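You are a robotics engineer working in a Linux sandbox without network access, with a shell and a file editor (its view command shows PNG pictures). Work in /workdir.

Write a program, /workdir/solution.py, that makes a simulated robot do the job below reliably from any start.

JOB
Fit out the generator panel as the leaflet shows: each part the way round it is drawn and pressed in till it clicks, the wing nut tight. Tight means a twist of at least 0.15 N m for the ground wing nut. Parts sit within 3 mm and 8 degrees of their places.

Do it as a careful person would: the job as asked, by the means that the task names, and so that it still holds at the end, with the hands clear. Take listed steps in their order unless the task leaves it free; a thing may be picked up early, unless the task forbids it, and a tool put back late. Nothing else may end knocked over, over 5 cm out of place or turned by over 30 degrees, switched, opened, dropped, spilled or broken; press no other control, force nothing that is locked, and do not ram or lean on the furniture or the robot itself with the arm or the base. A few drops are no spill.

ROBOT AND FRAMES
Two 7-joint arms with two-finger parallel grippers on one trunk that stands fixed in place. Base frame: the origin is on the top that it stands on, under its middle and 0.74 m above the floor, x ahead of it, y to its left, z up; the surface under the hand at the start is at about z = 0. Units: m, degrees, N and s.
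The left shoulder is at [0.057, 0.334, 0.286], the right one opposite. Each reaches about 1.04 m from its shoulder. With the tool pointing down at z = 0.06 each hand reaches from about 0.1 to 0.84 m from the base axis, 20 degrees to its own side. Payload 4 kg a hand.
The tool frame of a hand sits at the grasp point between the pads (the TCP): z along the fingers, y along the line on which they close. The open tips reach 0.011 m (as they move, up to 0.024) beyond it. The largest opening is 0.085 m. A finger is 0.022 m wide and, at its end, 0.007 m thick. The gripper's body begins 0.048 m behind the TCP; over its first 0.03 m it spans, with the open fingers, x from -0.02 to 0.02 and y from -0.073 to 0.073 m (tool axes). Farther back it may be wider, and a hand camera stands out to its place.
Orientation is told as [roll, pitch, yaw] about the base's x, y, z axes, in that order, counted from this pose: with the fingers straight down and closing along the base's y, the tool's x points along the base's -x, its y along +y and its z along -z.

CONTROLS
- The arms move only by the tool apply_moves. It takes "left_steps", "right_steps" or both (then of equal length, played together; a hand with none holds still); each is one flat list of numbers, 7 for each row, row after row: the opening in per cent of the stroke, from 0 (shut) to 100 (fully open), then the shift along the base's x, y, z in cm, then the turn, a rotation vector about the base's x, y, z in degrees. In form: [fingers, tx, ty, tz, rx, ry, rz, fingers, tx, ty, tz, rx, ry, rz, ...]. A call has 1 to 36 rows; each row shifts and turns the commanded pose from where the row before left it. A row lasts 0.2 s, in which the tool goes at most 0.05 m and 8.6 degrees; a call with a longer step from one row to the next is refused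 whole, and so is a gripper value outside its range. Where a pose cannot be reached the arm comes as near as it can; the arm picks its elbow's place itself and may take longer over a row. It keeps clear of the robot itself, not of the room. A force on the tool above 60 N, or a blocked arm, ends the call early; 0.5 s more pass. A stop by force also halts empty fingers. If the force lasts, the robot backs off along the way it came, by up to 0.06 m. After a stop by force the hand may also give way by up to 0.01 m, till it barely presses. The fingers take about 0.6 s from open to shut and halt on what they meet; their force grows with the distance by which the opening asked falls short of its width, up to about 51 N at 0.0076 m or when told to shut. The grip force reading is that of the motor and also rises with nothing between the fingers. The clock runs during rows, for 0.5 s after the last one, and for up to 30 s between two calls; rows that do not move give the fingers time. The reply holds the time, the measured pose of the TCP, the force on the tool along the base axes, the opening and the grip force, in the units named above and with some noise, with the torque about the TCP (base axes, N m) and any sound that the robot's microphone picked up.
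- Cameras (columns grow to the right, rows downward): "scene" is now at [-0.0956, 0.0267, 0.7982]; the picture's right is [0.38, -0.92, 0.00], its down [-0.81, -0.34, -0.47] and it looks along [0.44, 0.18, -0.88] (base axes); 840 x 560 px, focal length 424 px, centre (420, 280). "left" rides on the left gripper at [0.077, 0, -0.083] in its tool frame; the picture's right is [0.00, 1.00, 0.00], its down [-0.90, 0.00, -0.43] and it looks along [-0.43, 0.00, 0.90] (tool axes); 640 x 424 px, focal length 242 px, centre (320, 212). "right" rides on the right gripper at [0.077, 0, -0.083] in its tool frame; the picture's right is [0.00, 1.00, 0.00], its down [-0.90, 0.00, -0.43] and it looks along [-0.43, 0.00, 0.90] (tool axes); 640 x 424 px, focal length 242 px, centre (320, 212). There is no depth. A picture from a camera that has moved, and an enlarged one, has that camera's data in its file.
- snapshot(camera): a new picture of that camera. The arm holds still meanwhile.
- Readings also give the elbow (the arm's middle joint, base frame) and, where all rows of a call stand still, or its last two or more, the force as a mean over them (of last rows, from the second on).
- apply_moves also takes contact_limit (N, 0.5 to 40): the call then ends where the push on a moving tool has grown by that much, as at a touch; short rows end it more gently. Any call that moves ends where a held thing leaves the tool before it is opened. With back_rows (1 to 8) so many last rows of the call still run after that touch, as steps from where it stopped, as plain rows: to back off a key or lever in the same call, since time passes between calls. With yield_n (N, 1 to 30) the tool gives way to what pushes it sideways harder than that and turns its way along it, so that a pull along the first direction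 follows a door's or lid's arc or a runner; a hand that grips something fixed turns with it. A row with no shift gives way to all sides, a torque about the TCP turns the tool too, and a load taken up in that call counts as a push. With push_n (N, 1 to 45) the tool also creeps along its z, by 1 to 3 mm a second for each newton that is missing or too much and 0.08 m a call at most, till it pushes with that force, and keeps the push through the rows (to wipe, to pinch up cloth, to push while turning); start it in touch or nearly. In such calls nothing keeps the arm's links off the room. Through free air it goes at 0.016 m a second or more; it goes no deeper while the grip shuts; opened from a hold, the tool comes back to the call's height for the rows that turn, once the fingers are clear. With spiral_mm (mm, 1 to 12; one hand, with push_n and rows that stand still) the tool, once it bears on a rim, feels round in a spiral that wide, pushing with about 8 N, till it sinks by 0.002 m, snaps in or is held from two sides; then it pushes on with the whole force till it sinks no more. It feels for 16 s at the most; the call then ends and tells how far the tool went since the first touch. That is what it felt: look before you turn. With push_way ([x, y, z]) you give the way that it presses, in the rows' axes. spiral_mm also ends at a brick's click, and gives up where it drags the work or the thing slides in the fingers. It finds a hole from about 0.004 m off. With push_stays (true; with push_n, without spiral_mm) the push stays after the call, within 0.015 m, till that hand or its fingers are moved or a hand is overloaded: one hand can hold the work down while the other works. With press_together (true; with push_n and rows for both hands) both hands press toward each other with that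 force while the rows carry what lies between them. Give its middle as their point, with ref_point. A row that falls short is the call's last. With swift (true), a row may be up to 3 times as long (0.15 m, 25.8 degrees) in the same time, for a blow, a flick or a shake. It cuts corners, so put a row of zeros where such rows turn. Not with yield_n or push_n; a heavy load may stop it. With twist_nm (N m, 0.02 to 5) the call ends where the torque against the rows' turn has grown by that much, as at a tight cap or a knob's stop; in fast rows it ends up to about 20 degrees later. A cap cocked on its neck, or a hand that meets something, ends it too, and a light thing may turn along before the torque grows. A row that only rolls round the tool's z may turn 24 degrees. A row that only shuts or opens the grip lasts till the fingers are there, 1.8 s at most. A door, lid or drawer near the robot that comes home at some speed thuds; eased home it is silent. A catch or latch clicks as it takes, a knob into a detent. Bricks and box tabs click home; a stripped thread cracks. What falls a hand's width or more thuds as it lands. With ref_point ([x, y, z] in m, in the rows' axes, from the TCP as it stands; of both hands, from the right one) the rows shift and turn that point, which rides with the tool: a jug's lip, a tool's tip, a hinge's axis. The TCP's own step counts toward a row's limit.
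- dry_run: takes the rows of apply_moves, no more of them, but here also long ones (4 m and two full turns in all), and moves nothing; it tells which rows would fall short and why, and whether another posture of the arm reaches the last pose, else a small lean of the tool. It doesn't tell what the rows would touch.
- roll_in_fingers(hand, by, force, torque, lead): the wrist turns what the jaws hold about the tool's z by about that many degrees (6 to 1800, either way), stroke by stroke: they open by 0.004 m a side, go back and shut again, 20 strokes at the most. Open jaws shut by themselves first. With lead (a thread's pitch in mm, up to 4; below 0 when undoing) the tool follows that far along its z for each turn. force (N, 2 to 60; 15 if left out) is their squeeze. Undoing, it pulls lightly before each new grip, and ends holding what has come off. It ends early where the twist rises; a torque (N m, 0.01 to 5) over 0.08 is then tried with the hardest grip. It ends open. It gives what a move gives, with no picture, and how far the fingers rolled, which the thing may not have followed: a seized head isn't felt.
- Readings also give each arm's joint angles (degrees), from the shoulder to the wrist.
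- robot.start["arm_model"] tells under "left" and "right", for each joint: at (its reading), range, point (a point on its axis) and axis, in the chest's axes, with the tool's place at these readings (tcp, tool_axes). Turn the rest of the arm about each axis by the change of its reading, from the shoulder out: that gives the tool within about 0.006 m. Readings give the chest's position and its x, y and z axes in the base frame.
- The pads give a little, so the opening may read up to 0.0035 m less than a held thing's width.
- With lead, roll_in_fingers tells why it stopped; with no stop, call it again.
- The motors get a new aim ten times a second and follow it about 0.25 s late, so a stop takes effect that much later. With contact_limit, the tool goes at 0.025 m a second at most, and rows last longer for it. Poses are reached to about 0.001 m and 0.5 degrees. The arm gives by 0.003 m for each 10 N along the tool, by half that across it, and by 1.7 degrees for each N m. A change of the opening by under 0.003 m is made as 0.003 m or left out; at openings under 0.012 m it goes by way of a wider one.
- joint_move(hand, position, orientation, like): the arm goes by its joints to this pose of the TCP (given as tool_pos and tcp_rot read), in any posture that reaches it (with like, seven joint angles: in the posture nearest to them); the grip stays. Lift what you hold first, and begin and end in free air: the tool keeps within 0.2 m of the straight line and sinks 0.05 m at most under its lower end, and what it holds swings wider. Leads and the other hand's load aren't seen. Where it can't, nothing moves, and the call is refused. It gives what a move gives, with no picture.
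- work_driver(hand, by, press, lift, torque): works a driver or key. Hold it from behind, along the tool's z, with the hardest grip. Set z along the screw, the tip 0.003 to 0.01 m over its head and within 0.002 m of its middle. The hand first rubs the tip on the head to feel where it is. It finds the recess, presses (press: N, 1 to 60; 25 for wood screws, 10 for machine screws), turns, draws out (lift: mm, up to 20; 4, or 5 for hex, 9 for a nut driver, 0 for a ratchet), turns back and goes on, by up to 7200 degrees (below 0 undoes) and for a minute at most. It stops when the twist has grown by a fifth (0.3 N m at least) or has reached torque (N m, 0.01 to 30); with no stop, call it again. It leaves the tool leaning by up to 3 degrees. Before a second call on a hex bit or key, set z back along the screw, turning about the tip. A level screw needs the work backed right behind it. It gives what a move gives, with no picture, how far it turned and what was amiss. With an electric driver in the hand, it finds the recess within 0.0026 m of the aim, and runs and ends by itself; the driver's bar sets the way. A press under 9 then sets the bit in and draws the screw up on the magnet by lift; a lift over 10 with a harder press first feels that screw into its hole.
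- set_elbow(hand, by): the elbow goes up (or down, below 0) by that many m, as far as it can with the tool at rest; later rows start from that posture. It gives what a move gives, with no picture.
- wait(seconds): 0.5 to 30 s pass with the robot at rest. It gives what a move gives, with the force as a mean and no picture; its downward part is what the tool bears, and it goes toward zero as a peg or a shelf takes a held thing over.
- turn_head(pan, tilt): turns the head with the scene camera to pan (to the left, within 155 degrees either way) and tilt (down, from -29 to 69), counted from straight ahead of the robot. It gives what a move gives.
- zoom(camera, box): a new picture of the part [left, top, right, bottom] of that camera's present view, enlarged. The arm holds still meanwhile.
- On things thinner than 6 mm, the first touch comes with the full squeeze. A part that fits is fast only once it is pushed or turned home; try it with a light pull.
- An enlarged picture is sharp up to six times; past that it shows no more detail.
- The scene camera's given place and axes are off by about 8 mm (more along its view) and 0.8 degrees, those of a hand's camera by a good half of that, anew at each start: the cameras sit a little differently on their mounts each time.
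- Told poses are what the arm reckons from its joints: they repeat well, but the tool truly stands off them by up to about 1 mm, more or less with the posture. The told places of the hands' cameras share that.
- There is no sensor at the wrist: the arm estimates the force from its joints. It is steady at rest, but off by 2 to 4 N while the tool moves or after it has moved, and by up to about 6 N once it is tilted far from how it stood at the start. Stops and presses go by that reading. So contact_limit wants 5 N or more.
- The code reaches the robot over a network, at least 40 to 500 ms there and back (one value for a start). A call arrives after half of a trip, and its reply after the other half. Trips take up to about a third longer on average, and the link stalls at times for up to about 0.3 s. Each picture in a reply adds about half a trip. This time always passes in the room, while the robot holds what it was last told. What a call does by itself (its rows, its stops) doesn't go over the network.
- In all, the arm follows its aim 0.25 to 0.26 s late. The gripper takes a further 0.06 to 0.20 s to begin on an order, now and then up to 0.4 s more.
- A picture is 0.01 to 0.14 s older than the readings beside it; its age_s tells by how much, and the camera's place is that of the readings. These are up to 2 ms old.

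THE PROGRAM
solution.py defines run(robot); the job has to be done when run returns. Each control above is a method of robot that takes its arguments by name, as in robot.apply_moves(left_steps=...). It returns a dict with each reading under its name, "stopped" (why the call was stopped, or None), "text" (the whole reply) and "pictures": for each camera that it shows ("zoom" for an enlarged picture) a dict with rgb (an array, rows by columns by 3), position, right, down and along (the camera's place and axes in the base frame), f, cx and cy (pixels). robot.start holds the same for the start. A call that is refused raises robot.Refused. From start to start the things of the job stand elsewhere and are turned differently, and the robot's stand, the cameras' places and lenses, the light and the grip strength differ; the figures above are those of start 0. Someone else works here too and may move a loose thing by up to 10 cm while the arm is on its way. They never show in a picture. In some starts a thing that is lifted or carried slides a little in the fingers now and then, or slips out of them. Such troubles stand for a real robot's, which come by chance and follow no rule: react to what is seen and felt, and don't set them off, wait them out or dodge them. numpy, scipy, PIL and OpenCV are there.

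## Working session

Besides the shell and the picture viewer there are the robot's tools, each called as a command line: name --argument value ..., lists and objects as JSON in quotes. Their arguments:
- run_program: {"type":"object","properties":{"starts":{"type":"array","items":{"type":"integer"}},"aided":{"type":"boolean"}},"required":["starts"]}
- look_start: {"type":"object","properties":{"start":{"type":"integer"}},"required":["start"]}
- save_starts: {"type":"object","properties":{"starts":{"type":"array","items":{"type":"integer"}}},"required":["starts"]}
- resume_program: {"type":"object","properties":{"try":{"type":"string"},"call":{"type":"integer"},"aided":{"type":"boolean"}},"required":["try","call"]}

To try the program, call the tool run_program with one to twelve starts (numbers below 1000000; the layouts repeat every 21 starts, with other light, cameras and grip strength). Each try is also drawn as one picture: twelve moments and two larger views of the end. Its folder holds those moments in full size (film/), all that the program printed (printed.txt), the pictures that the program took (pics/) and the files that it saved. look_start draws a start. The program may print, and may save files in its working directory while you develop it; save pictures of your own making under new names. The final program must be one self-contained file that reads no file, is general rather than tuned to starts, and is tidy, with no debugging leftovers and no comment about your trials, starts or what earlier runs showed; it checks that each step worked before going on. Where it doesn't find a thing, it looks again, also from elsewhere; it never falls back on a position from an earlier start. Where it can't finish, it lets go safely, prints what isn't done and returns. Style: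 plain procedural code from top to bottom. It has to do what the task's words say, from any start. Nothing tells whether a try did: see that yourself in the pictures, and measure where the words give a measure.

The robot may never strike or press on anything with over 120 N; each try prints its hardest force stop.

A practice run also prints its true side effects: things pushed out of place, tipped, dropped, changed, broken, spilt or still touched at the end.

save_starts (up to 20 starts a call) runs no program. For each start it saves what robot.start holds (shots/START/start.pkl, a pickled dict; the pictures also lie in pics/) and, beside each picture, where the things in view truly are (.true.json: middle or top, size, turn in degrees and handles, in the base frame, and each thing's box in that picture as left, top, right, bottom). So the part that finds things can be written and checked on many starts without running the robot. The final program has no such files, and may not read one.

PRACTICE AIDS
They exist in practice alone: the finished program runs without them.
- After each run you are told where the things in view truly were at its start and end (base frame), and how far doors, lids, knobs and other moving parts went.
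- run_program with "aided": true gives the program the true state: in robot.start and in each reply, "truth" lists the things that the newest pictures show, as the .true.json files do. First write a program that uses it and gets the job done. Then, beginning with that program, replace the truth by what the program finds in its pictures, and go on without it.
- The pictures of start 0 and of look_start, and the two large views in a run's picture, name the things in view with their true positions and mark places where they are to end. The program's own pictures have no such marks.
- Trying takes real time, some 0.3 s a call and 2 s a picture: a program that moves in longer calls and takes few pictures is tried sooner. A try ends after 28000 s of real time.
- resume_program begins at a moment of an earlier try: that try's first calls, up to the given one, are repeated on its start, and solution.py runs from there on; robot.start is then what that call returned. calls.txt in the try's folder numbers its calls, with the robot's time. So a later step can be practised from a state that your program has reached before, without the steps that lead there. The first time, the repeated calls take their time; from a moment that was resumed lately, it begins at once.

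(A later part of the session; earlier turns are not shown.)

```bash
cd /workdir/dev; cat build.py debug.py drops.py t_sum.py lg.sh
```

```text
import sys,glob
s=''.join(open(f).read() for f in sorted(glob.glob('/workdir/dev/src/*.py')))
if 'final' not in sys.argv: s+=open('/workdir/dev/debug.py').read()
if 'drops' in sys.argv: s+=open('/workdir/dev/drops.py').read()
open('/workdir/solution.py','w').write(s);compile(s,'solution.py','exec');print(s.count('\n'),'lines')


# ======== dev-only wrapper
import pickle as _pk, time as _tm, traceback as _tb
np.set_printoptions(precision=3,suppress=True,linewidth=200)
_C={'n':0,'t0':_tm.time()}
def _say(*a): print('[%6.1f]'%_C['cell']['readings']['clock'],*a,file=open('log.txt','a'),flush=True)
def _wrap(name,after=None,before=None):
    f=globals()[name]
    def g(*a,**k):
        if a and isinstance(a[0],dict) and 'robot' in a[0]: _C['cell']=a[0]
        if before: before(*a,**k)
        t=_tm.process_time();r=f(*a,**k);_C[name]=_C.get(name,0)+_tm.process_time()-t
        try: after and after(r,*a,**k)
        except Exception as e: print('debug error',name,repr(e))
        return r
    globals()[name]=g
def _state(cell): return {k:({a:b for a,b in v.items() if a not in('pictures','arm_model')} if k=='readings' else {c:dict(w,image=np.zeros(w['image'].shape[:2]+(0,))) for c,w in v.items()} if k=='wide' else v) for k,v in cell.items() if k!='robot'}
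def _look(v,cell,camera,points=None):
    _C['n']+=1
    p=cell['readings']['pictures'];p=p.get('zoom') if points is not None else p[camera]
    _pk.dump(dict(view={k:x for k,x in v.items() if k!='image'},jpg=cv2.imencode('.png',np.asarray(p['rgb']))[1],camera=camera,points=points,cell=_state(cell)),open('w%03d.pkl'%_C['n'],'wb'))
def _yaw(T): return round(float(np.degrees(np.arctan2(T[1,0],T[0,0]))),1)
def _desc(name,T):
    m=carry(T,KINDS[name]['middle']);s='%s at %s yaw %s lean %.0f'%(name,(m*1000).round(1),_yaw(T),lean_of(T[:3,2]))
    tr=[t for t in _C['cell']['readings'].get('truth',[]) or [] if isinstance(t,dict) and 'centre' in t]
    if tr:
        t=min(tr,key=lambda t:length(np.array(t['centre'])-m));s+=' | true %s d %s yaw %s tilt %s'%(t['name'],((m-t['centre'])*1000).round(1),t['yaw'],t['tilt'])
    return s
def _ask(r,cell,control,**k):
    _C['calls']=_C.get('calls',0)+1
    if r.get('stopped') or r.get('heard'): _say('   !',control,str(r.get('stopped'))[:130],r.get('heard'))
_wrap('look',_look);_wrap('ask',_ask)
_wrap('find_work',lambda r,cell:_say('find_work',r,cell['panel'][:3,3],_yaw(cell['panel']),cell.get('wall')))
_wrap('sight_plate',lambda r,cell,camera,view=None:_say('sight w%03d'%_C['n'],camera,r,(cell['panel'][:2,3]*1000).round(1),_yaw(cell['panel']),(cell['errors'][camera]*1000).round(1)))
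_wrap('recognise',lambda r,view,place,*a,**k:_say('recognise w%03d'%_C['n'],(place*1000).round(),'%s met %.2f'%(_desc(r['name'],r['pose']),r['met']) if r else None))
_wrap('swing',lambda r,cell,hand,goal:_say('   swing',hand,r,goal.round(),'dq',np.abs(joints_of(cell,hand)-goal).max().round()))
_wrap('find_route',lambda r,*a:(r is None or len(r)>1) and _say('   route',None if r is None else len(r)))
_wrap('search',lambda r,cell,names,near=None:_say('search',r,missing_names(cell)))
_wrap('way_costs');_wrap('fit')
def _rel(T,U):
    D=inverse(U)@T;return '%s %s'%((D[:3,3]*1000).round(1),Rotation.from_matrix(D[:3,:3]).as_rotvec(degrees=True).round(1))
def _f(cell,hand): return 'F %s gap %.1f'%(np.round(cell['readings'][hand+'_contact_force'],1),gap_of(cell,hand)*1000)
_wrap('do_step',lambda r,cell,step:_say('STEP DONE' if r else 'STEP FAILED',step[0]),lambda cell,step:_say('=== STEP',step,'call',_C.get('calls')))
_wrap('plan_step',lambda r,cell,step,*a:_say('plan',None if r is None else '%s cost %.1f direct %s pitch %.0f'%(r['hand'],r['cost'],'push %s'%r['push'] if 'push' in r else r['stage']['last'],lean_of(-r['grasp'][:3,2]))))
_wrap('pick_up',lambda r,cell,plan:_say('pick_up',r,_f(cell,plan['hand']),'width %.1f'%(plan['width']*1000)))
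_wrap('measure_in_hand',lambda r,cell,part,view:_say('in hand w%03d'%_C['n'],r,_rel(part['in_hand'],inverse(part['grasp'])),_desc(part['name'],part['pose'])))
_wrap('aim',lambda r,cell,part,goal:_say('aim',_rel(r,goal)))
_wrap('press',lambda r,cell,hand,force,rows,**k:_say('   press',force,k,'z %.1f'%(r[2,3]*1000),(r[:2,3]*1000).round(1),_f(cell,hand),cell['heard']))
_wrap('set_in',lambda r,cell,part,step,seat:_say('set_in',r,_rel(held_pose(cell,part),seat)))
_wrap('press_with_fingertips',lambda r,cell,part,b:_say('fingertips',b,cell['heard']))
_wrap('push_along',lambda r,cell,plan:_say('push_along',_desc(plan['part']['name'],plan['part']['pose'])))
_wrap('sits_right',lambda r,cell,part:_say('sits_right w%03d'%_C['n'],r,_desc(part['name'],part['pose'])))
_wrap('comes_tight',lambda r,cell,hand,u:_say('   comes_tight',r,'unloaded %.2f last %.2f'%(u,twist_of(cell,hand)),_f(cell,hand)))
_wrap('tighten',lambda r,cell,part,seat:_say('tighten',r))
_wrap('set_down',lambda r,cell,part,goals:_say('set_down',part['state'],_desc(part['name'],part['pose'])))
_wrap('put_aside',lambda r,*a:_say('put_aside'))
_wrap('forget',lambda r,cell,part:None)
_wrap('bring',lambda r,*a:r is None and _say('bring FAILED'))
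_wrap('recognise_fallen',lambda r,view,place,*a:r and _say('fallen? w%03d'%_C['n'],(place*1000).round(),len(r),*['%s met %.2f'%(_desc(p['name'],p['pose']),p['met']) for p in sorted(r,key=lambda p:-p['worth'])[:1]]))
_wrap('hunt',lambda r,cell,camera,name,places:places and _say('hunt w%03d'%_C['n'],len(places),*['FOUND %s met %.2f'%(_desc(name,p['pose']),p['met']) for p in loose_parts(cell,name) if p['fallen']]))
_wrap('review',lambda r,cell,hand,e:(r is None or r['fallen']) and _say('review',r and '%s met %.2f'%(_desc(r['name'],r['pose']),r['met'])))
_wrap('take',lambda r,plan,threaded:threaded and _say('THREADED'))
#MORE
_run=run
def run(robot):
    for n in ('joint_move','apply_moves'):
        def h(f=getattr(robot,n),n=n,**k):
            try: return f(**k)
            except robot.Refused as e: _say('   REFUSED',n,e);raise
        try: setattr(robot,n,h)
        except Exception as e: print('nowrap',e)
    try: _run(robot)
    except Exception: _tb.print_exc(file=__import__('sys').stdout)
    _say('END real %.0f'%(_tm.time()-_C['t0']),{k:round(v) for k,v in _C.items() if isinstance(v,float) and k!='t0'})


# ======== practice harness: let parts fall
_done=set();_aim=aim;_step=do_step;_pick=pick_up
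def _drop(cell,part,off,how):
    hand=part['hand']
    if off.any(): glide(cell,hand,shift(*off)@tool_of(cell,hand))
    _say('DROP',part['name'],how,(off*1000).round())
    set_fingers(cell,hand,part['width']+0.004);set_fingers(cell,hand,0)
def pick_up(cell,plan):
    r=_pick(cell,plan)
    if r and _C['how']=='lift':
        _C['how']=None;_drop(cell,plan['part'],np.zeros(3),'lift');return still_held(cell,plan['part'])
    return r
def aim(cell,part,goal):
    rng=_C['rng'];how=_C['how'];_C['how']=None
    if how=='hover': _drop(cell,part,unit([*rng.normal(size=2),0])*rng.uniform(0.003,0.04)*(rng.random()<0.6),how)
    if how=='carry': _drop(cell,part,unit((cell['panel'][:3,3]-goal[:3,3])*[1,1,0]+[*rng.normal(size=2)*0.1,0])*rng.uniform(0.03,0.1)+Z*rng.uniform(0,0.03),how)
    return _aim(cell,part,goal)
def do_step(cell,step):
    rng=_C['rng']=np.random.default_rng(int(abs(cell['panel'][0,3]*1e7))+STEPS.index(step))
    _C['how']=rng.choice(['none','hover','carry','lift'],p=[.45,.25,.15,.15]);_step(cell,step);return True
import sys,glob,re
for f in sorted(glob.glob('/workdir/runs/%s_*/log.txt'%sys.argv[1])):
    L=open(f).read();print('##',f.split('/')[-2],re.findall(r'END real \d+',L),'TRACEBACK' if 'Traceback' in open(f.replace('log.txt','printed.txt')).read() else '')
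    for s in L.split('END real')[0].split('=== STEP')[1:]:
        name=re.search(r"'(.*?)'",s)[1];ok='STEP DONE' in s
        ev=[]
        if 'DROP' in s: ev.append('DROP'+re.search(r'DROP.* (\w+) \[',s)[1])
        for k,p in (('left','left the tool'),('search','search '),('sF','search False'),('noplan','plan None'),('pickF','pick_up False'),('setinF','set_in False'),('sitsF',r'sits_right w\d+ False'),('tips','fingertips'),('push','push_along'),('bringF','bring FAILED'),('aside','put_aside'),('swingF',r'swing \w+ False'),('REF','REFUSED'),('inhandF',r'in hand w\d+ False'),('tightF','tighten False'),('force','force on the tool (?:rose|was|went|above)|blocked'),('revF','review None'),('hunt','hunt w'),('thr','THREADED')):
            n=len(re.findall(p,s))
            if n: ev.append('%s%d'%(k,n))
        fl=re.findall(r'hunt (w\d+).*FOUND',s)
        if fl: ev.append('askew:'+fl[0]+'x%d'%len(fl))
        if ev or not ok: print('  ','ok  ' if ok else 'FAIL',name[:15].ljust(15),' '.join(ev))
#!/bin/bash
# lg.sh run nth-step [lines] [grep -v]
awk -v n=$2 '/=== STEP/{k++} k==n' /workdir/runs/$1/log.txt | grep -v "${4:-route\|swing .* True}" | sed 's/ \+/ /g; s/; the commanded pose.*//' | cut -c1-${W:-190} | head -${3:-30}
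```

```bash
cd /workdir; python3 dev/build.py drops; cp -r dev/src tmp/src_v4; df -h /workdir | tail -1; du -sh runs
```

```text
2099 lines
/dev/vda        252G  7.8G   74G  10% /
5.8G	runs
```

run_program --starts '[4,6,9,10,19,20]' --aided true

```text
start 4: the program ran to its end; ended at 1441 s after 667 calls; force stops 0; side effects: none; picture: runs/022_start4/film.png
truly, at the start (base frame, m): ground collar middle [0.621, 0.182, 0.005], turned 98.0 degrees; square outlet middle [0.418, -0.161, 0.017], turned -73.0 degrees; square outlet middle [0.202, 0.256, 0.017], turned 93.0 degrees; reset breaker middle [0.83, 0.04, 0.011], turned 69.0 degrees; reset breaker middle [0.751, 0.133, 0.011], turned -137.0 degrees; round outlet middle [0.516, -0.185, 0.019], turned 100.0 degrees; accessory port middle [0.704, -0.159, 0.017], turned 170.0 degrees; engine switch middle [0.19, -0.075, 0.014], turned -80.0 degrees; volt meter middle [0.064, 0.104, 0.018], turned -137.0 degrees; hour meter middle [0.302, -0.148, 0.016], turned -62.0 degrees; green pilot light middle [0.198, 0.129, 0.013], turned -14.0 degrees; orange pilot light middle [0.277, 0.15, 0.013], turned 96.0 degrees; dust cap middle [0.617, 0.128, 0.009], turned -126.0 degrees; ground wing nut middle [0.763, -0.034, 0.009], turned 48.0 degrees; generator panel leaflet middle [0.535, 0.318, 0.133], turned -3.0 degrees
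truly, at the end (base frame, m): ground collar middle [0.655, 0.032, 0.05], turned 68.0 degrees; square outlet middle [0.345, -0.041, 0.037], turned 0.0 degrees; square outlet middle [0.41, -0.041, 0.037], turned 0.0 degrees; reset breaker middle [0.465, -0.041, 0.042], turned 0.0 degrees; reset breaker middle [0.589, -0.041, 0.042], turned 180.0 degrees; round outlet middle [0.527, -0.041, 0.035], turned 6.0 degrees; accessory port middle [0.648, -0.041, 0.037], turned -165.0 degrees; engine switch middle [0.34, 0.031, 0.042], turned 0.0 degrees; volt meter middle [0.405, 0.031, 0.036], turned 0.0 degrees; hour meter middle [0.48, 0.031, 0.038], turned 0.0 degrees; green pilot light middle [0.542, 0.031, 0.042], turned -44.0 degrees; orange pilot light middle [0.589, 0.031, 0.042], turned 66.0 degrees; dust cap middle [0.648, -0.041, 0.054], turned 145.0 degrees; ground wing nut middle [0.655, 0.031, 0.063], turned -13.0 degrees; generator panel leaflet middle [0.535, 0.318, 0.133], turned -3.0 degrees
All parts are fitted.

start 6: the program ran to its end; ended at 2297 s after 1196 calls; force stops 2, the hardest at 60 N; side effects: none; picture: runs/022_start6/film.png
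truly, at the start (base frame, m): ground collar middle [0.335, -0.078, 0.005], turned 42.0 degrees; square outlet middle [0.543, 0.253, 0.017], turned -76.0 degrees; square outlet middle [0.253, 0.413, 0.017], turned -121.0 degrees; reset breaker middle [0.33, -0.147, 0.011], turned -163.0 degrees; reset breaker middle [0.066, -0.062, 0.011], turned -23.0 degrees; round outlet middle [0.312, -0.226, 0.019], turned 54.0 degrees; accessory port middle [0.08, 0.213, 0.017], turned -81.0 degrees; engine switch middle [0.205, 0.355, 0.014], turned 172.0 degrees; volt meter middle [0.52, 0.433, 0.018], turned 100.0 degrees; hour meter middle [0.401, 0.059, 0.016], turned 58.0 degrees; green pilot light middle [0.415, 0.127, 0.013], turned 64.0 degrees; orange pilot light middle [0.51, 0.148, 0.013], turned 87.0 degrees; dust cap middle [0.292, -0.01, 0.009], turned 9.0 degrees; ground wing nut middle [-0.037, -0.124, 0.009], turned -62.0 degrees; generator panel leaflet middle [0.593, -0.011, 0.133], turned -131.0 degrees
truly, at the end (base frame, m): ground collar middle [0.195, 0.011, 0.05], turned 57.0 degrees; square outlet middle [0.363, 0.28, 0.037], turned -135.0 degrees; square outlet middle [0.317, 0.234, 0.037], turned -135.0 degrees; reset breaker middle [0.118, 0.302, 0.011], turned 62.0 degrees; reset breaker middle [0.279, 0.195, 0.042], turned 44.0 degrees; round outlet middle [0.235, 0.151, 0.035], turned 105.0 degrees; accessory port middle [0.094, 0.273, 0.015], turned -6.0 degrees; engine switch middle [0.418, 0.233, 0.042], turned -136.0 degrees; volt meter middle [0.372, 0.187, 0.036], turned -135.0 degrees; hour meter middle [0.319, 0.134, 0.038], turned -135.0 degrees; green pilot light middle [0.275, 0.09, 0.042], turned -33.0 degrees; orange pilot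 light middle [0.242, 0.057, 0.042], turned 84.0 degrees; dust cap middle [0.15, 0.067, 0.042], turned 26.0 degrees; ground wing nut middle [0.195, 0.01, 0.063], turned 119.0 degrees
All parts are fitted.

start 9: the program ran to its end; ended at 2405 s after 1232 calls; force stops 0; side effects: none; picture: runs/022_start9/film.png
truly, at the start (base frame, m): ground collar middle [0.373, 0.17, 0.005], turned -23.0 degrees; square outlet middle [0.858, 0.088, 0.017], turned 76.0 degrees; square outlet middle [0.697, -0.061, 0.017], turned 118.0 degrees; reset breaker middle [0.179, 0.13, 0.011], turned -6.0 degrees; reset breaker middle [-0.049, 0.09, 0.011], turned -23.0 degrees; round outlet middle [0.227, -0.217, 0.019], turned 23.0 degrees; accessory port middle [0.438, 0.216, 0.017], turned 72.0 degrees; engine switch middle [0.765, 0.008, 0.014], turned 151.0 degrees; volt meter middle [0.924, -0.025, 0.018], turned 150.0 degrees; hour meter middle [0.737, 0.177, 0.016], turned -37.0 degrees; green pilot light middle [0.75, -0.182, 0.013], turned -47.0 degrees; orange pilot light middle [0.801, -0.089, 0.013], turned -9.0 degrees; dust cap middle [0.059, -0.127, 0.009], turned 57.0 degrees; ground wing nut middle [0.099, 0.048, 0.009], turned -86.0 degrees; generator panel leaflet middle [0.494, -0.287, 0.133], turned 179.0 degrees
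truly, at the end (base frame, m): ground collar middle [0.245, -0.031, 0.05], turned -33.0 degrees; square outlet middle [0.49, 0.041, 0.037], turned 180.0 degrees; square outlet middle [0.555, 0.041, 0.037], turned -180.0 degrees; reset breaker middle [0.311, 0.041, 0.042], turned 1.0 degrees; reset breaker middle [0.435, 0.041, 0.042], turned -1.0 degrees; round outlet middle [0.373, 0.041, 0.035], turned -165.0 degrees; accessory port middle [0.252, 0.041, 0.037], turned 161.0 degrees; engine switch middle [0.56, -0.031, 0.042], turned 180.0 degrees; volt meter middle [0.495, -0.031, 0.036], turned 180.0 degrees; hour meter middle [0.42, -0.031, 0.038], turned 180.0 degrees; green pilot light middle [0.358, -0.031, 0.042], turned 180.0 degrees; orange pilot light middle [0.311, -0.031, 0.042], turned 141.0 degrees; dust cap middle [0.252, 0.041, 0.054], turned 87.0 degrees; ground wing nut middle [0.005, 0.152, 0.008], turned -95.0 degrees; generator panel leaflet middle [0.494, -0.287, 0.133], turned 179.0 degrees
All parts are fitted.

start 10: the program ran to its end; ended at 2237 s after 1069 calls; force stops 0; side effects: none; picture: runs/022_start10/film.png
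truly, at the start (base frame, m): ground collar middle [0.101, 0.152, 0.005], turned -31.0 degrees; square outlet middle [0.425, 0.216, 0.017], turned 100.0 degrees; square outlet middle [0.205, 0.517, 0.017], turned -122.0 degrees; reset breaker middle [0.162, 0.247, 0.011], turned -5.0 degrees; reset breaker middle [0.499, 0.122, 0.011], turned -91.0 degrees; round outlet middle [0.125, -0.193, 0.019], turned -145.0 degrees; accessory port middle [0.497, 0.216, 0.017], turned -55.0 degrees; engine switch middle [0.496, 0.428, 0.014], turned -11.0 degrees; volt meter middle [0.281, 0.542, 0.018], turned 65.0 degrees; hour meter middle [0.162, 0.328, 0.016], turned 56.0 degrees; green pilot light middle [0.426, 0.449, 0.013], turned 166.0 degrees; orange pilot light middle [0.328, 0.635, 0.013], turned 90.0 degrees; dust cap middle [0.184, -0.027, 0.009], turned -133.0 degrees; ground wing nut middle [0.336, 0.02, 0.009], turned -85.0 degrees; spray can middle [0.67, 0.885, 0.1], turned -102.0 degrees; generator panel leaflet middle [0.641, 0.269, 0.133], turned -91.0 degrees
truly, at the end (base frame, m): ground collar middle [0.33, 0.096, 0.05], turned 96.0 degrees; square outlet middle [0.259, 0.405, 0.037], turned -90.0 degrees; square outlet middle [0.259, 0.34, 0.037], turned -90.0 degrees; reset breaker middle [0.259, 0.161, 0.042], turned -90.0 degrees; reset breaker middle [0.259, 0.285, 0.042], turned -90.0 degrees; round outlet middle [0.259, 0.223, 0.035], turned 152.0 degrees; accessory port middle [0.259, 0.102, 0.037], turned 46.0 degrees; engine switch middle [0.331, 0.41, 0.042], turned -90.0 degrees; volt meter middle [0.331, 0.345, 0.036], turned -90.0 degrees; hour meter middle [0.331, 0.27, 0.038], turned -90.0 degrees; green pilot light middle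 [0.331, 0.208, 0.042], turned 85.0 degrees; orange pilot light middle [0.331, 0.161, 0.042], turned -30.0 degrees; dust cap middle [0.259, 0.102, 0.054], turned -11.0 degrees
All parts are fitted.

start 19: the program ran to its end; ended at 1882 s after 890 calls; force stops 0; side effects: none; picture: runs/022_start19/film.png
truly, at the start (base frame, m): ground collar middle [0.121, 0.176, 0.005], turned 7.0 degrees; square outlet middle [0.821, -0.081, 0.017], turned 155.0 degrees; square outlet middle [0.907, 0.07, 0.017], turned -62.0 degrees; reset breaker middle [0.185, -0.124, 0.011], turned 90.0 degrees; reset breaker middle [0.063, 0.107, 0.011], turned 20.0 degrees; round outlet middle [0.424, 0.139, 0.019], turned -70.0 degrees; accessory port middle [0.061, -0.075, 0.017], turned -157.0 degrees; engine switch middle [0.705, 0.219, 0.014], turned -16.0 degrees; volt meter middle [0.713, -0.041, 0.018], turned 147.0 degrees; hour meter middle [0.505, -0.123, 0.016], turned 115.0 degrees; green pilot light middle [0.79, 0.038, 0.013], turned 42.0 degrees; orange pilot light middle [0.484, 0.239, 0.013], turned -53.0 degrees; dust cap middle [0.187, 0.137, 0.009], turned -100.0 degrees; ground wing nut middle [0.113, -0.171, 0.009], turned -64.0 degrees; generator panel leaflet middle [0.394, -0.27, 0.133], turned 180.0 degrees
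truly, at the end (base frame, m): ground collar middle [0.246, -0.032, 0.05], turned -24.0 degrees; square outlet middle [0.555, 0.041, 0.037], turned -180.0 degrees; square outlet middle [0.49, 0.041, 0.037], turned -180.0 degrees; reset breaker middle [0.435, 0.041, 0.042], turned 0.0 degrees; reset breaker middle [0.311, 0.041, 0.042], turned 179.0 degrees; round outlet middle [0.373, 0.041, 0.035], turned -61.0 degrees; accessory port middle [0.252, 0.041, 0.037], turned -79.0 degrees; engine switch middle [0.56, -0.031, 0.042], turned 180.0 degrees; volt meter middle [0.495, -0.031, 0.036], turned -180.0 degrees; hour meter middle [0.42, -0.031, 0.038], turned 180.0 degrees; green pilot light middle [0.358, -0.031, 0.042], turned -78.0 degrees; orange pilot light middle [0.311, -0.031, 0.042], turned -69.0 degrees; dust cap middle [0.252, 0.041, 0.054], turned -114.0 degrees; ground wing nut middle [0.245, -0.031, 0.063], turned -16.0 degrees; generator panel leaflet middle [0.394, -0.27, 0.133], turned 180.0 degrees
All parts are fitted.

start 20: the program ran to its end; ended at 1469 s after 714 calls; force stops 0; side effects: none; picture: runs/022_start20/film.png
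truly, at the start (base frame, m): ground collar middle [0.671, 0.121, 0.005], turned 102.0 degrees; square outlet middle [0.295, -0.176, 0.017], turned -24.0 degrees; square outlet middle [0.065, -0.137, 0.017], turned 37.0 degrees; reset breaker middle [0.834, -0.1, 0.011], turned -129.0 degrees; reset breaker middle [0.76, 0.136, 0.011], turned -30.0 degrees; round outlet middle [0.544, -0.177, 0.019], turned 154.0 degrees; accessory port middle [0.764, -0.254, 0.017], turned 44.0 degrees; engine switch middle [0.209, 0.101, 0.014], turned 148.0 degrees; volt meter middle [0.56, 0.112, 0.018], turned -170.0 degrees; hour meter middle [0.35, 0.134, 0.016], turned -17.0 degrees; green pilot light middle [0.471, 0.142, 0.013], turned 125.0 degrees; orange pilot light middle [0.246, 0.154, 0.013], turned 147.0 degrees; dust cap middle [0.841, 0.051, 0.009], turned 91.0 degrees; ground wing nut middle [0.725, 0.072, 0.009], turned 114.0 degrees; generator panel leaflet middle [0.414, 0.3, 0.133], turned 1.0 degrees
truly, at the end (base frame, m): ground collar middle [0.655, 0.032, 0.05], turned -31.0 degrees; square outlet middle [0.345, -0.041, 0.037], turned 0.0 degrees; square outlet middle [0.41, -0.041, 0.037], turned 0.0 degrees; reset breaker middle [0.589, -0.041, 0.042], turned 180.0 degrees; reset breaker middle [0.465, -0.041, 0.042], turned 0.0 degrees; round outlet middle [0.527, -0.041, 0.035], turned 120.0 degrees; accessory port middle [0.648, -0.041, 0.037], turned 149.0 degrees; engine switch middle [0.34, 0.031, 0.042], turned 0.0 degrees; volt meter middle [0.405, 0.031, 0.036], turned 0.0 degrees; hour meter middle [0.48, 0.031, 0.038], turned 0.0 degrees; green pilot light middle [0.542, 0.031, 0.042], turned 103.0 degrees; orange pilot light middle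 [0.589, 0.031, 0.042], turned 161.0 degrees; dust cap middle [0.648, -0.041, 0.054], turned 91.0 degrees; ground wing nut middle [0.655, 0.031, 0.063], turned -1.0 degrees; generator panel leaflet middle [0.414, 0.3, 0.133], turned 1.0 degrees
All parts are fitted.
```

```bash
cd /workdir/dev; python3 t_sum.py 022
```

```text
## 022_start10 ['END real 2409'] 
   ok   ground collar   DROPhover search1 setinF1 inhandF1
   FAIL ground wing nut DROPhover search4 pickF5 setinF1 push3 revF4 hunt7 askew:w059x4
   ok   engine switch   REF1
   ok   green pilot lig DROPhover search1 setinF1 inhandF1 hunt1 askew:w216x1
   ok   square outlet   DROPhover search1 setinF1 inhandF1 hunt1 askew:w228x1
   ok   square outlet   DROPlift left1 search2 bringF1 swingF1
   ok   reset breaker   DROPhover search1 setinF2 REF1 inhandF1 hunt1 askew:w271x1
   ok   accessory port  DROPhover search1 setinF1 tips1 inhandF1 hunt1
   ok   dust cap        DROPhover left1 search2 setinF1 bringF1 swingF1 inhandF3
## 022_start19 ['END real 2081'] 
   ok   volt meter      DROPhover search1 setinF1 inhandF1 hunt1 askew:w046x1
   ok   engine switch   left1 tips1
   ok   green pilot lig tips1
   ok   orange pilot li DROPhover search1 setinF1 inhandF1 hunt1 askew:w074x1
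   ok   reset breaker   DROPcarry search1 setinF1 inhandF1 hunt1 askew:w115x1
   ok   reset breaker   DROPlift search1 push1 swingF3
   ok   accessory port  DROPlift search8 pickF6 push1 revF7 hunt8
   ok   dust cap        DROPhover search1 setinF1 inhandF1
## 022_start20 ['END real 1539'] 
   ok   ground collar   DROPlift search1
   ok   green pilot lig DROPhover search1 setinF1 inhandF1 hunt1 askew:w065x1
   ok   orange pilot li pickF1 revF1
   ok   square outlet   DROPlift search1
   ok   reset breaker   DROPlift search1 swingF1 REF6
   ok   reset breaker   DROPlift search1
   ok   round outlet    DROPcarry search1 setinF1 tips1 inhandF1
   ok   accessory port  DROPlift search2 tips1 REF2 revF1 hunt1
## 022_start4 ['END real 1686'] 
   ok   ground collar   DROPlift search1
   ok   hour meter      DROPcarry search1 setinF1 inhandF1 hunt3 askew:w096x1
   ok   engine switch   DROPhover search1 setinF1 inhandF1 hunt1
   ok   square outlet   DROPhover search1 setinF1 inhandF1 hunt1 askew:w133x1
   ok   reset breaker   DROPcarry search1 setinF1 tips1 inhandF1
   ok   accessory port  tips1
   ok   dust cap        DROPhover search1 setinF1 inhandF1 hunt1 askew:w177x1
## 022_start6 ['END real 2553'] 
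   ok   ground wing nut DROPhover left8 search9 pickF8 setinF1 inhandF1 hunt9 askew:w055x9
   ok   volt meter      pickF1 revF1
   ok   engine switch   DROPlift search1
   ok   green pilot lig DROPcarry left1 search4 pickF2 setinF1 tips1 inhandF1 revF2 hunt7 askew:w151x3
   ok   orange pilot li DROPhover search1 setinF1 inhandF1 hunt1 askew:w250x1
   ok   square outlet   DROPlift search1
   ok   square outlet   DROPlift search1
   ok   reset breaker   DROPhover left1 search2 setinF1 push1 bringF1 swingF1 inhandF1 hunt2 askew:w303x1
   FAIL reset breaker   search2 noplan3
   FAIL accessory port  DROPlift search3 noplan3 hunt3 askew:w332x3
   FAIL dust cap        DROPlift left1 search7 pickF1 sitsF6 hunt5 askew:w363x5
## 022_start9 ['END real 2655'] 
   FAIL ground collar   DROPhover search3 sF3 noplan3 setinF1 swingF3 inhandF1 hunt10
   FAIL ground wing nut DROPlift search10 push9 swingF3 revF10 hunt9 askew:w236x7
   ok   hour meter      DROPcarry search1 setinF1 inhandF1 hunt1 askew:w328x1
   ok   engine switch   DROPhover search1 setinF1 inhandF1 hunt1 askew:w350x1
   ok   green pilot lig DROPcarry search1 setinF1 inhandF1 hunt1 askew:w371x1
   ok   square outlet   DROPlift search1
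   ok   square outlet   DROPhover search1 setinF1 inhandF1 hunt1 askew:w396x1
   ok   reset breaker   DROPlift search1 swingF1 REF1 hunt1
   ok   round outlet    DROPhover search1 setinF1 inhandF1 hunt1 askew:w432x1
   ok   accessory port  DROPcarry search1 setinF1 tips1 swingF1 REF7 inhandF1 hunt1
```

```bash
cd /workdir/dev; W=175 ./lg.sh 022_start10 2 75 'route\|swing .* True\|recognise w.*None\|press'
```

```text
[ 179.1] === STEP ('ground wing nut', (153.8, 36, 12)) call 80
[ 179.1] plan right cost 6.0 direct True pitch 0
[ 185.0] recognise w037 [335. 20. 8.] ground wing nut at [335.1 20.2 8.4] yaw 95.4 lean 0 | true ground wing nut d [-0.9 0.2 -0.6] yaw -85.0 tilt 0 met 0.77
[ 185.0] plan right cost 5.3 direct True pitch 0
[ 195.3] pick_up False F [-1.2 -0.3 -2.7] gap 26.0 width 16.9
[ 195.3] plan left cost 7.1 direct True pitch 0
[ 210.3] recognise w040 [295. -69. 12.] ground wing nut at [294.1 -68.7 8.4] yaw 99.1 lean 0 | true ground wing nut d [ 0.1 2.3 -0.6] yaw -81.0 tilt 0 met 0.74
[ 210.3] review None
[ 210.3] plan left cost 4.1 direct True pitch 0
[ 216.4] recognise w042 [294. -69. 8.] ground wing nut at [294.2 -69.2 8.3] yaw 99.0 lean 0 | true ground wing nut d [ 0.2 1.8 -0.7] yaw -81.0 tilt 0 met 0.73
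[ 216.4] plan left cost 4.0 direct True pitch 0
[ 225.3] pick_up True F [0.6 0.8 1. ] gap 16.8 width 16.9
[ 232.0] DROP ground wing nut hover [34. 10. 0.]
[ 233.1] ! apply_moves None thud
[ 234.4] in hand w043 True [ 2.2 -0.4 0.7] [ 0. 0.5 -0.2] ground wing nut at [362.9 106.9 132.9] yaw -150.4 lean 0 | true ground wing nut d [ 7.9 -18.1 82.9] yaw 16.0 tilt 90
[ 234.4] aim [-1.5 -0.4 -0.1] [-0. 0. 0.]
[ 239.6] set_in False [ 0.3 -0.2 13.8] [-0.1 -0.1 0.1]
[ 240.9] fallen? w046 [349. 126. 52.] 1 ground wing nut at [355.2 126.8 48.3] yaw 16.3 lean 90 | true ground wing nut d [ 0.2 1.8 -1.7] yaw 16.0 tilt 90 met 0.69
[ 240.9] fallen? w058 [240. 276. 52.] 1 ground wing nut at [197.8 285.2 61.3] yaw 116.4 lean 35 | true hour meter d [ 35.8 -42.8 45.3] yaw 56.0 tilt 0 met 0.57
[ 291.1] hunt w059 14 FOUND ground wing nut at [354.4 125. 49.9] yaw 16.0 lean 90 | true ground wing nut d [-0.6 0. -0.1] yaw 16.0 tilt 90 met 0.69
[ 291.1] search True []
[ 291.1] plan right cost 90.9 direct push [-0.077 0.021 0. ] pitch 90
[ 297.7] review ground wing nut at [354.5 125.2 50.4] yaw 16.1 lean 89 | true ground wing nut d [-0.5 0.2 0.4] yaw 16.0 tilt 90 met 0.75
[ 297.7] plan right cost 90.4 direct push [-0.077 0.021 0. ] pitch 89
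[ 312.5] push_along ground wing nut at [276.4 145.1 50.4] yaw 16.1 lean 89 | true ground wing nut d [2.4 2.1 0.4] yaw 35.0 tilt 90
[ 312.5] plan right cost 87.3 direct push [-0.034 -0.009 0. ] pitch 89
[ 318.3] review ground wing nut at [273.5 143.9 51.9] yaw 35.3 lean 89 | true ground wing nut d [-0.5 0.9 1.9] yaw 35.0 tilt 90 met 0.71
[ 318.3] plan right cost 86.6 direct push [-0.034 -0.009 0. ] pitch 89
[ 331.9] push_along ground wing nut at [239. 134.1 51.9] yaw 35.3 lean 89 | true ground wing nut d [-3. 4.1 1.9] yaw 65.0 tilt 90
[ 331.9] plan right cost 88.0 direct push [0.009 0.034 0. ] pitch 89
[ 337.2] review None
[ 337.2] hunt w076 10
[ 371.2] fallen? w095 [240. 326. 52.] 1 ground wing nut at [195.1 324.4 60.7] yaw -121.0 lean 45 | true hour meter d [33.1 -3.6 44.7] yaw 56.0 tilt 0 met 0.55
[ 421.2] hunt w098 19
[ 433.7] hunt w114 15
[ 473.6] fallen? w116 [239. 126. 52.] 6 ground wing nut at [242.1 131.8 50.2] yaw 65.4 lean 90 | true ground wing nut d [0.1 1.8 0.2] yaw 65.0 tilt 90 met 0.64
[ 473.6] fallen? w117 [258. 103. 63.] 4 ground wing nut at [241.8 132.4 49.2] yaw -109.8 lean 44 | true ground wing nut d [-0.2 2.4 -0.8] yaw 65.0 tilt 90 met 0.59
[ 522.4] hunt w130 14 FOUND ground wing nut at [240.7 131.1 50.7] yaw 65.1 lean 89 | true ground wing nut d [-1.3 1.1 0.7] yaw 65.0 tilt 90 met 0.64
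[ 522.4] search True []
[ 522.4] plan right cost 88.4 direct push [0.009 0.034 0. ] pitch 89
[ 528.3] review ground wing nut at [241. 130.8 50.7] yaw 65.7 lean 90 | true ground wing nut d [-1. 0.8 0.7] yaw 65.0 tilt 90 met 0.68
[ 528.3] plan right cost 88.2 direct push [0.009 0.034 0. ] pitch 90
[ 541.3] push_along ground wing nut at [249.8 164.5 50.7] yaw 65.7 lean 90 | true ground wing nut d [1.8 2.5 0.7] yaw 81.0 tilt 55
[ 541.3] plan right cost 87.3 direct push [-0.009 -0.034 0. ] pitch 90
[ 546.3] review None
[ 546.3] recognise w136 [491. 395. 12.] engine switch at [493.8 426.2 13.2] yaw -11.3 lean 80 | true engine switch d [-2.2 -1.8 -0.8] yaw -11.0 tilt 79 met 0.60
[ 546.3] fallen? w137 [239. 176. 52.] 7 ground wing nut at [246.8 162.3 50.8] yaw -98.3 lean 56 | true ground wing nut d [-1.2 0.3 0.8] yaw 81.0 tilt 55 met 0.74
[ 546.3] fallen? w155 [350. 376. 52.] 2 ground wing nut at [369.3 396.8 60.4] yaw 66.5 lean 172 | true green pilot light d [-56.7 -52.2 47.4] yaw 166.0 tilt 0 met 0.56
[ 546.3] fallen? w156 [350. 426. 52.] 2 ground wing nut at [368. 395.6 61.4] yaw -158.1 lean 172 | true green pilot light d [-58. -53.4 48.4] yaw 166.0 tilt 0 met 0.58
[ 610.1] hunt w157 20 FOUND ground wing nut at [247.9 163.1 50.1] yaw -99.5 lean 55 | true ground wing nut d [-0.1 1.1 0.1] yaw 81.0 tilt 55 met 0.79
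[ 610.1] search True []
[ 610.1] plan right cost 17.2 direct False pitch 48
[ 627.9] review ground wing nut at [247.2 162.1 50.2] yaw -100.4 lean 55 | true ground wing nut d [-0.8 0.1 0.2] yaw 81.0 tilt 55 met 0.82
[ 627.9] plan right cost 17.3 direct False pitch 48
[ 638.4] pick_up False F [-1.9 1.5 -2.1] gap 43.2 width 34.0
[ 638.4] plan left cost 18.5 direct False pitch 48
[ 658.7] review None
[ 658.7] fallen? w163 [239. 176. 52.] 12 ground wing nut at [254.8 165.1 43.1] yaw 62.7 lean 86 | true ground wing nut d [-0.2 2.1 -0.9] yaw 63.0 tilt 87 met 0.86
[ 680.9] hunt w164 25 FOUND ground wing nut at [253.9 163.3 45.3] yaw 63.6 lean 86 | true ground wing nut d [-1.1 0.3 1.3] yaw 63.0 tilt 87 met 0.61
[ 680.9] search True []
[ 680.9] plan right cost 19.9 direct False pitch 72
[ 687.9] review ground wing nut at [253.6 163.1 43.6] yaw 63.1 lean 87 | true ground wing nut d [-1.4 0.1 -0.4] yaw 63.0 tilt 87 met 0.83
[ 687.9] plan left cost 22.9 direct False pitch 84
[ 706.6] review ground wing nut at [254.3 164.7 45. ] yaw 63.6 lean 88 | true ground wing nut d [-0.7 1.7 1. ] yaw 63.0 tilt 87 met 0.53
[ 706.6] plan right cost 20.4 direct False pitch 72
[ 725.4] review ground wing nut at [253.8 163.1 43.7] yaw 63.3 lean 87 | true ground wing nut d [-1.2 0.1 -0.3] yaw 63.0 tilt 87 met 0.83
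[ 725.4] plan left cost 23.1 direct False pitch 84
[ 744.2] review ground wing nut at [254.5 164.6 44.8] yaw 63.5 lean 88 | true ground wing nut d [-0.5 1.6 0.8] yaw 63.0 tilt 87 met 0.54
[ 744.2] plan right cost 20.4 direct False pitch 72
[ 763.0] review ground wing nut at [253.6 163.1 43.8] yaw 63.4 lean 87 | true ground wing nut d [-1.4 0.1 -0.2] yaw 63.0 tilt 87 met 0.83
[ 763.0] plan left cost 23.1 direct False pitch 84
[ 781.7] review ground wing nut at [254.3 164.3 44.9] yaw 63.7 lean 88 | true ground wing nut d [-0.7 1.3 0.9] yaw 63.0 tilt 87 met 0.52
[ 781.7] plan right cost 20.4 direct False pitch 72
[ 800.5] review ground wing nut at [253.7 163.3 43.7] yaw 63.2 lean 87 | true ground wing nut d [-1.3 0.3 -0.3] yaw 63.0 tilt 87 met 0.82
[ 800.5] plan left cost 23.0 direct False pitch 84
```

```bash
cd /workdir/dev; W=175 ./lg.sh 022_start9 1 50 'route\|swing .* True\|recognise w.*None\|press'; W=175 ./lg.sh 022_start9 2 40 'route\|swing .* True\|recognise w.*None\|press'
```

```text
[ 100.3] === STEP ('ground collar', (153.8, 36, 3)) call 35
[ 100.3] plan right cost 3.1 direct True pitch 0
[ 108.1] recognise w026 [373. 171. 5.] ground collar at [373.6 171. 4.6] yaw 0.0 lean 0 | true ground collar d [ 0.6 1. -0.4] yaw -23.0 tilt 0 met 0.79
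[ 108.1] plan right cost 2.6 direct True pitch 0
[ 116.2] pick_up True F [-0.6 -1.5 0.1] gap 17.6 width 17.9
[ 119.1] DROP ground collar hover [0. 0. 0.]
[ 121.3] in hand w027 False [0. 0. 0.] [0. 0. 0.] ground collar at [246.3 -31.5 119.6] yaw -29.9 lean 0 | true ground collar d [ 1.3 -0.5 69.6] yaw -33.0 tilt 0
[ 121.3] aim [-0.2 0.9 0.1] [-0. 0. -0.]
[ 125.5] set_in False [ 0.1 0.9 23.3] [ 0.4 0.1 -0.4]
[ 126.7] fallen? w029 [225. -50. 52.] 5 ground collar at [245.9 -29.6 50.4] yaw -0.0 lean 2 | true ground collar d [0.9 1.4 0.4] yaw -33.0 tilt 0 met 0.68
[ 126.7] fallen? w030 [275. -50. 52.] 4 ground collar at [249.1 -61.5 53.7] yaw -93.0 lean 56 | true ground collar d [ 4.1 -30.5 3.7] yaw -33.0 tilt 0 met 0.69
[ 126.7] fallen? w031 [225. 5. 52.] 3 ground collar at [245.8 -29.6 50.3] yaw -0.0 lean 2 | true ground collar d [0.8 1.4 0.3] yaw -33.0 tilt 0 met 0.69
[ 126.7] fallen? w033 [252. 41. 63.] 8 ground collar at [259.9 41.1 89.1] yaw -0.2 lean 5 | true ground collar d [14.9 72.1 39.1] yaw -33.0 tilt 0 met 0.65
[ 126.7] fallen? w034 [325. -50. 52.] 2 ground collar at [316.7 -55.3 63. ] yaw -89.3 lean 57 | true ground collar d [ 71.7 -24.3 13. ] yaw -33.0 tilt 0 met 0.66
[ 126.7] fallen? w035 [325. 5. 52.] 2 ground collar at [305.9 37.1 54.3] yaw 0.1 lean 98 | true ground collar d [60.9 68.1 4.3] yaw -33.0 tilt 0 met 0.67
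[ 126.7] fallen? w037 [275. 60. 52.] 7 ground collar at [258.8 41.2 83.5] yaw -89.7 lean 32 | true ground collar d [13.8 72.2 33.5] yaw -33.0 tilt 0 met 0.63
[ 126.7] fallen? w038 [325. 60. 52.] 4 ground collar at [306.1 37. 52.8] yaw 0.2 lean 98 | true ground collar d [61.1 68. 2.8] yaw -33.0 tilt 0 met 0.66
[ 126.7] fallen? w039 [375. -50. 52.] 1 ground collar at [353.9 -58.6 58.2] yaw -90.9 lean 56 | true ground collar d [108.9 -27.6 8.2] yaw -33.0 tilt 0 met 0.56
[ 126.7] fallen? w040 [375. 5. 52.] 1 ground collar at [400.2 -19.4 54.8] yaw -89.8 lean 108 | true ground collar d [155.2 11.6 4.8] yaw -33.0 tilt 0 met 0.55
[ 126.7] fallen? w041 [425. -50. 52.] 5 ground collar at [406.5 -58.5 58.2] yaw -89.4 lean 57 | true ground collar d [161.5 -27.5 8.2] yaw -33.0 tilt 0 met 0.65
[ 150.7] hunt w043 13
[ 157.8] fallen? w047 [225. -50. 52.] 6 ground collar at [245.9 -29.7 51.1] yaw -0.0 lean 1 | true ground collar d [0.9 1.3 1.1] yaw -33.0 tilt 0 met 0.77
[ 157.8] fallen? w048 [275. -50. 52.] 7 ground collar at [245.6 -29.6 50.6] yaw 0.0 lean 1 | true ground collar d [0.6 1.4 0.6] yaw -33.0 tilt 0 met 0.73
[ 157.8] fallen? w049 [225. 5. 52.] 6 ground collar at [246.4 -29.7 51.7] yaw -0.0 lean 1 | true ground collar d [1.4 1.3 1.7] yaw -33.0 tilt 0 met 0.75
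[ 157.8] fallen? w050 [275. 5. 52.] 3 ground collar at [273.3 26.4 69.4] yaw 144.1 lean 73 | true ground collar d [28.3 57.4 19.4] yaw -33.0 tilt 0 met 0.70
[ 157.8] fallen? w051 [252. 41. 63.] 4 ground collar at [275.1 25. 71.7] yaw 144.1 lean 72 | true ground collar d [30.1 56. 21.7] yaw -33.0 tilt 0 met 0.70
[ 157.8] fallen? w052 [325. -50. 52.] 1 ground collar at [325.9 -69. 53.8] yaw -89.7 lean 87 | true ground collar d [ 80.9 -38. 3.8] yaw -33.0 tilt 0 met 0.61
[ 157.8] fallen? w053 [325. 5. 52.] 2 ground collar at [318.5 31.9 60. ] yaw -179.5 lean 63 | true ground collar d [73.5 62.9 10. ] yaw -33.0 tilt 0 met 0.58
[ 157.8] fallen? w054 [225. 60. 52.] 1 ground collar at [210.5 104.7 53.6] yaw 175.6 lean 40 | true reset breaker d [ 31.5 -25.3 42.6] yaw -6.0 tilt 79 met 0.57
[ 157.8] fallen? w055 [275. 60. 52.] 2 ground collar at [262.4 34.4 53.5] yaw 143.9 lean 67 | true ground collar d [17.4 65.4 3.5] yaw -33.0 tilt 0 met 0.66
[ 157.8] fallen? w056 [325. 60. 52.] 4 ground collar at [318.2 29.5 59.5] yaw -180.0 lean 64 | true ground collar d [73.2 60.5 9.5] yaw -33.0 tilt 0 met 0.59
[ 157.8] fallen? w057 [375. -50. 52.] 1 ground collar at [361.6 -68.9 55.9] yaw -90.2 lean 87 | true ground collar d [116.6 -37.9 5.9] yaw -33.0 tilt 0 met 0.63
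[ 157.8] fallen? w059 [425. -50. 52.] 2 ground collar at [413.8 -69.1 51.4] yaw -90.2 lean 87 | true ground collar d [168.8 -38.1 1.4] yaw -33.0 tilt 0 met 0.62
[ 180.1] hunt w061 13
[ 183.9] fallen? w066 [252. 41. 63.] 2 ground collar at [274. 48.9 75.1] yaw 19.8 lean 91 | true ground collar d [29. 79.9 25.1] yaw -33.0 tilt 0 met 0.65
[ 183.9] fallen? w067 [325. -50. 52.] 3 ground collar at [327.6 -53.6 64.6] yaw -89.3 lean 56 | true ground collar d [ 82.6 -22.6 14.6] yaw -33.0 tilt 0 met 0.60
[ 183.9] fallen? w070 [275. 60. 52.] 2 ground collar at [273.9 48.9 75. ] yaw 19.9 lean 91 | true ground collar d [28.9 79.9 25. ] yaw -33.0 tilt 0 met 0.65
[ 183.9] fallen? w071 [325. 60. 52.] 2 ground collar at [320.3 41.5 57.6] yaw 179.9 lean 107 | true ground collar d [75.3 72.5 7.6] yaw -33.0 tilt 0 met 0.60
[ 183.9] fallen? w074 [375. 60. 52.] 1 ground collar at [380.8 84.2 60.8] yaw -90.3 lean 91 | true accessory port d [ -57.2 -131.8 43.8] yaw 72.0 tilt 0 met 0.58
[ 183.9] fallen? w075 [425. -50. 52.] 6 ground collar at [424.1 -56.3 60.7] yaw -90.4 lean 56 | true ground collar d [179.1 -25.3 10.7] yaw -33.0 tilt 0 met 0.65
[ 183.9] fallen? w076 [425. 5. 52.] 3 ground collar at [430.6 38.7 51.4] yaw 0.0 lean 97 | true accessory port d [ -7.4 -177.3 34.4] yaw 72.0 tilt 0 met 0.62
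[ 183.9] fallen? w077 [425. 60. 52.] 2 ground collar at [439. 73.9 53.3] yaw -89.1 lean 93 | true accessory port d [ 1. -142.1 36.3] yaw 72.0 tilt 0 met 0.56
[ 183.9] fallen? w078 [475. -50. 52.] 4 ground collar at [487.4 -53.4 65.1] yaw -90.4 lean 54 | true square outlet d [-209.6 7.6 48.1] yaw 118.0 tilt 0 met 0.64
[ 183.9] fallen? w079 [475. 5. 52.] 4 ground collar at [480. -37.7 53.5] yaw -90.0 lean 59 | true square outlet d [-217. 23.3 36.5] yaw 118.0 tilt 0 met 0.57
[ 183.9] fallen? w081 [525. -50. 52.] 4 ground collar at [490.2 -52.7 66. ] yaw -90.2 lean 55 | true square outlet d [-206.8 8.3 49. ] yaw 118.0 tilt 0 met 0.70
[ 183.9] fallen? w082 [525. 5. 52.] 4 ground collar at [505.6 -15.3 51.3] yaw 0.3 lean 63 | true square outlet d [-191.4 45.7 34.3] yaw 118.0 tilt 0 met 0.56
[ 213.7] hunt w085 20
[ 235.5] fallen? w089 [275. 5. 52.] 2 ground collar at [270.2 39.5 54.9] yaw 175.5 lean 16 | true ground collar d [25.2 70.5 4.9] yaw -33.0 tilt 0 met 0.56
[ 235.5] fallen? w090 [252. 41. 63.] 8 ground collar at [279.8 38.6 61.7] yaw 174.4 lean 54 | true ground collar d [34.8 69.6 11.7] yaw -33.0 tilt 0 met 0.67
[ 235.5] fallen? w092 [325. 5. 52.] 7 ground collar at [339.9 34.2 68.6] yaw -179.1 lean 39 | true ground collar d [94.9 65.2 18.6] yaw -33.0 tilt 0 met 0.67
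[ 835.7] === STEP ('ground wing nut', (153.8, 36, 12)) call 397
[ 835.7] plan right cost 15.2 direct False pitch 24
[ 850.7] recognise w215 [98. 48. 8.] ground wing nut at [98.6 48.4 8.3] yaw 93.5 lean 0 | true ground wing nut d [-0.4 0.4 -0.7] yaw -86.0 tilt 0 met 0.70
[ 850.7] plan right cost 14.4 direct False pitch 24
[ 859.5] pick_up True F [-0.6 -1.2 -0.9] gap 34.0 width 34.0
[ 859.5] DROP ground wing nut lift [0. 0. 0.]
[ 869.6] recognise w218 [ 76. -47. 12.] ground wing nut at [ 69.9 -38.9 8.5] yaw 143.5 lean 90 | true ground wing nut d [-0.1 0.1 0.5] yaw -38.0 tilt 90 met 0.65
[ 869.6] search True ['ground collar']
[ 869.6] plan left cost 39.8 direct push [0.057 0.057 0. ] pitch 86
[ 883.4] review None
[ 883.4] hunt w224 1
[ 899.4] recognise w226 [ 72. -47. 12.] ground wing nut at [ 69.8 -38.7 8.4] yaw 143.6 lean 90 | true ground wing nut d [-0.2 0.3 0.4] yaw -38.0 tilt 90 met 0.67
[ 899.4] search True ['ground collar']
[ 899.4] plan left cost 40.5 direct push [0.057 0.057 0. ] pitch 86
[ 913.2] recognise w228 [ 70. -39. 8.] ground wing nut at [ 71.3 -39.3 8.5] yaw 142.5 lean 90 | true ground wing nut d [ 1.3 -0.3 0.5] yaw -38.0 tilt 90 met 0.53
[ 913.2] plan left cost 39.2 direct push [0.057 0.057 0. ] pitch 86
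[ 925.3] ! apply_moves stopped in row 18 (left hand): the force on the tool changed by as much as was asked
[ 928.0] push_along ground wing nut at [109.1 -3.7 8.5] yaw 142.5 lean 90 | true ground wing nut d [20.1 23.3 0.5] yaw 38.0 tilt 90
[ 928.0] plan left cost 28.4 direct push [ 0.021 -0.077 0. ] pitch 99
[ 936.7] review None
[ 952.7] fallen? w235 [ 84. -31. 12.] 2 ground wing nut at [ 88.9 -27.1 8.8] yaw -141.3 lean 90 | true ground wing nut d [-0.1 -0.1 0.8] yaw 38.0 tilt 90 met 0.74
[ 967.8] hunt w236 1 FOUND ground wing nut at [ 89. -26.2 7.9] yaw -141.8 lean 90 | true ground wing nut d [ 0. 0.8 -0.1] yaw 38.0 tilt 90 met 0.67
[ 967.8] search True ['ground collar']
[ 967.8] plan right cost 83.5 direct push [-0.021 0.077 0. ] pitch 93
[ 977.5] review ground wing nut at [ 88.5 -26.6 7.7] yaw -141.9 lean 90 | true ground wing nut d [-0.5 0.4 -0.3] yaw 38.0 tilt 90 met 0.75
[ 977.5] plan right cost 82.8 direct push [-0.021 0.077 0. ] pitch 93
[ 988.2] ! apply_moves stopped in row 14 (right hand): the force on the tool changed by as much as was asked
[ 991.0] push_along ground wing nut at [77.9 8.8 7.7] yaw -141.9 lean 90 | true ground wing nut d [-17.1 31.8 1.7] yaw 42.0 tilt 127
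[ 991.0] plan right cost 90.4 direct push [-0.021 -0.077 0. ] pitch 64
[ 996.7] review None
[ 996.7] fallen? w244 [ 84. -19. 12.] 7 ground wing nut at [ 93.9 -22.4 6.1] yaw -135.1 lean 130 | true ground wing nut d [-1.1 0.6 0.1] yaw 42.0 tilt 127 met 0.78
[1017.3] hunt w245 1 FOUND ground wing nut at [ 95.5 -22.6 5.1] yaw -139.6 lean 127 | true ground wing nut d [ 0.5 0.4 -0.9] yaw 42.0 tilt 127 met 0.74
[1017.3] search True ['ground collar']
[1017.3] plan left cost 83.0 direct push [-0.021 0.077 0. ] pitch 105
[1026.4] review ground wing nut at [ 95.9 -23.2 5.8] yaw -136.1 lean 127 | true ground wing nut d [ 0.9 -0.2 -0.2] yaw 42.0 tilt 127 met 0.73
[1026.4] plan left cost 82.2 direct push [-0.021 0.077 0. ] pitch 105
[1037.0] ! apply_moves stopped in row 13 (left hand): the force on the tool changed by as much as was asked
[1039.2] push_along ground wing nut at [87.5 11.8 5.8] yaw -136.1 lean 127 | true ground wing nut d [-2.5 24.8 -2.2] yaw 24.0 tilt 90
[1039.2] plan right cost 79.6 direct push [-0.021 0.077 0. ] pitch 105
[1052.7] review None
```

```bash
cd /workdir/dev; ls ../runs | tr '\n' ' '; for r in 012 013 014 015 016 017 018; do python3 t_sum.py $r 2>/dev/null | grep -v "tips1$" | cut -c1-120; done | head -150
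```

```text
002_start1 004_start8 005_start8 006_start8 007_start0 008_start0 009_start0 010_start0 011_start0 012_start0 012_start1 013_start0 013_start1 014_start0 014_start1 015_start1 016_start12 016_start15 016_start16 016_start19 016_start2 016_start20 016_start3 016_start4 016_start5 016_start6 016_start8 016_start9 017_start9 018_start9 019_start10 019_start12 019_start15 019_start16 019_start19 019_start2 019_start20 019_start3 019_start4 019_start6 019_start7 019_start9 020_start15 021_start12 021_start15 021_start16 021_start2 021_start3 021_start7 022_start10 022_start19 022_start20 022_start4 022_start6 022_start9 
```

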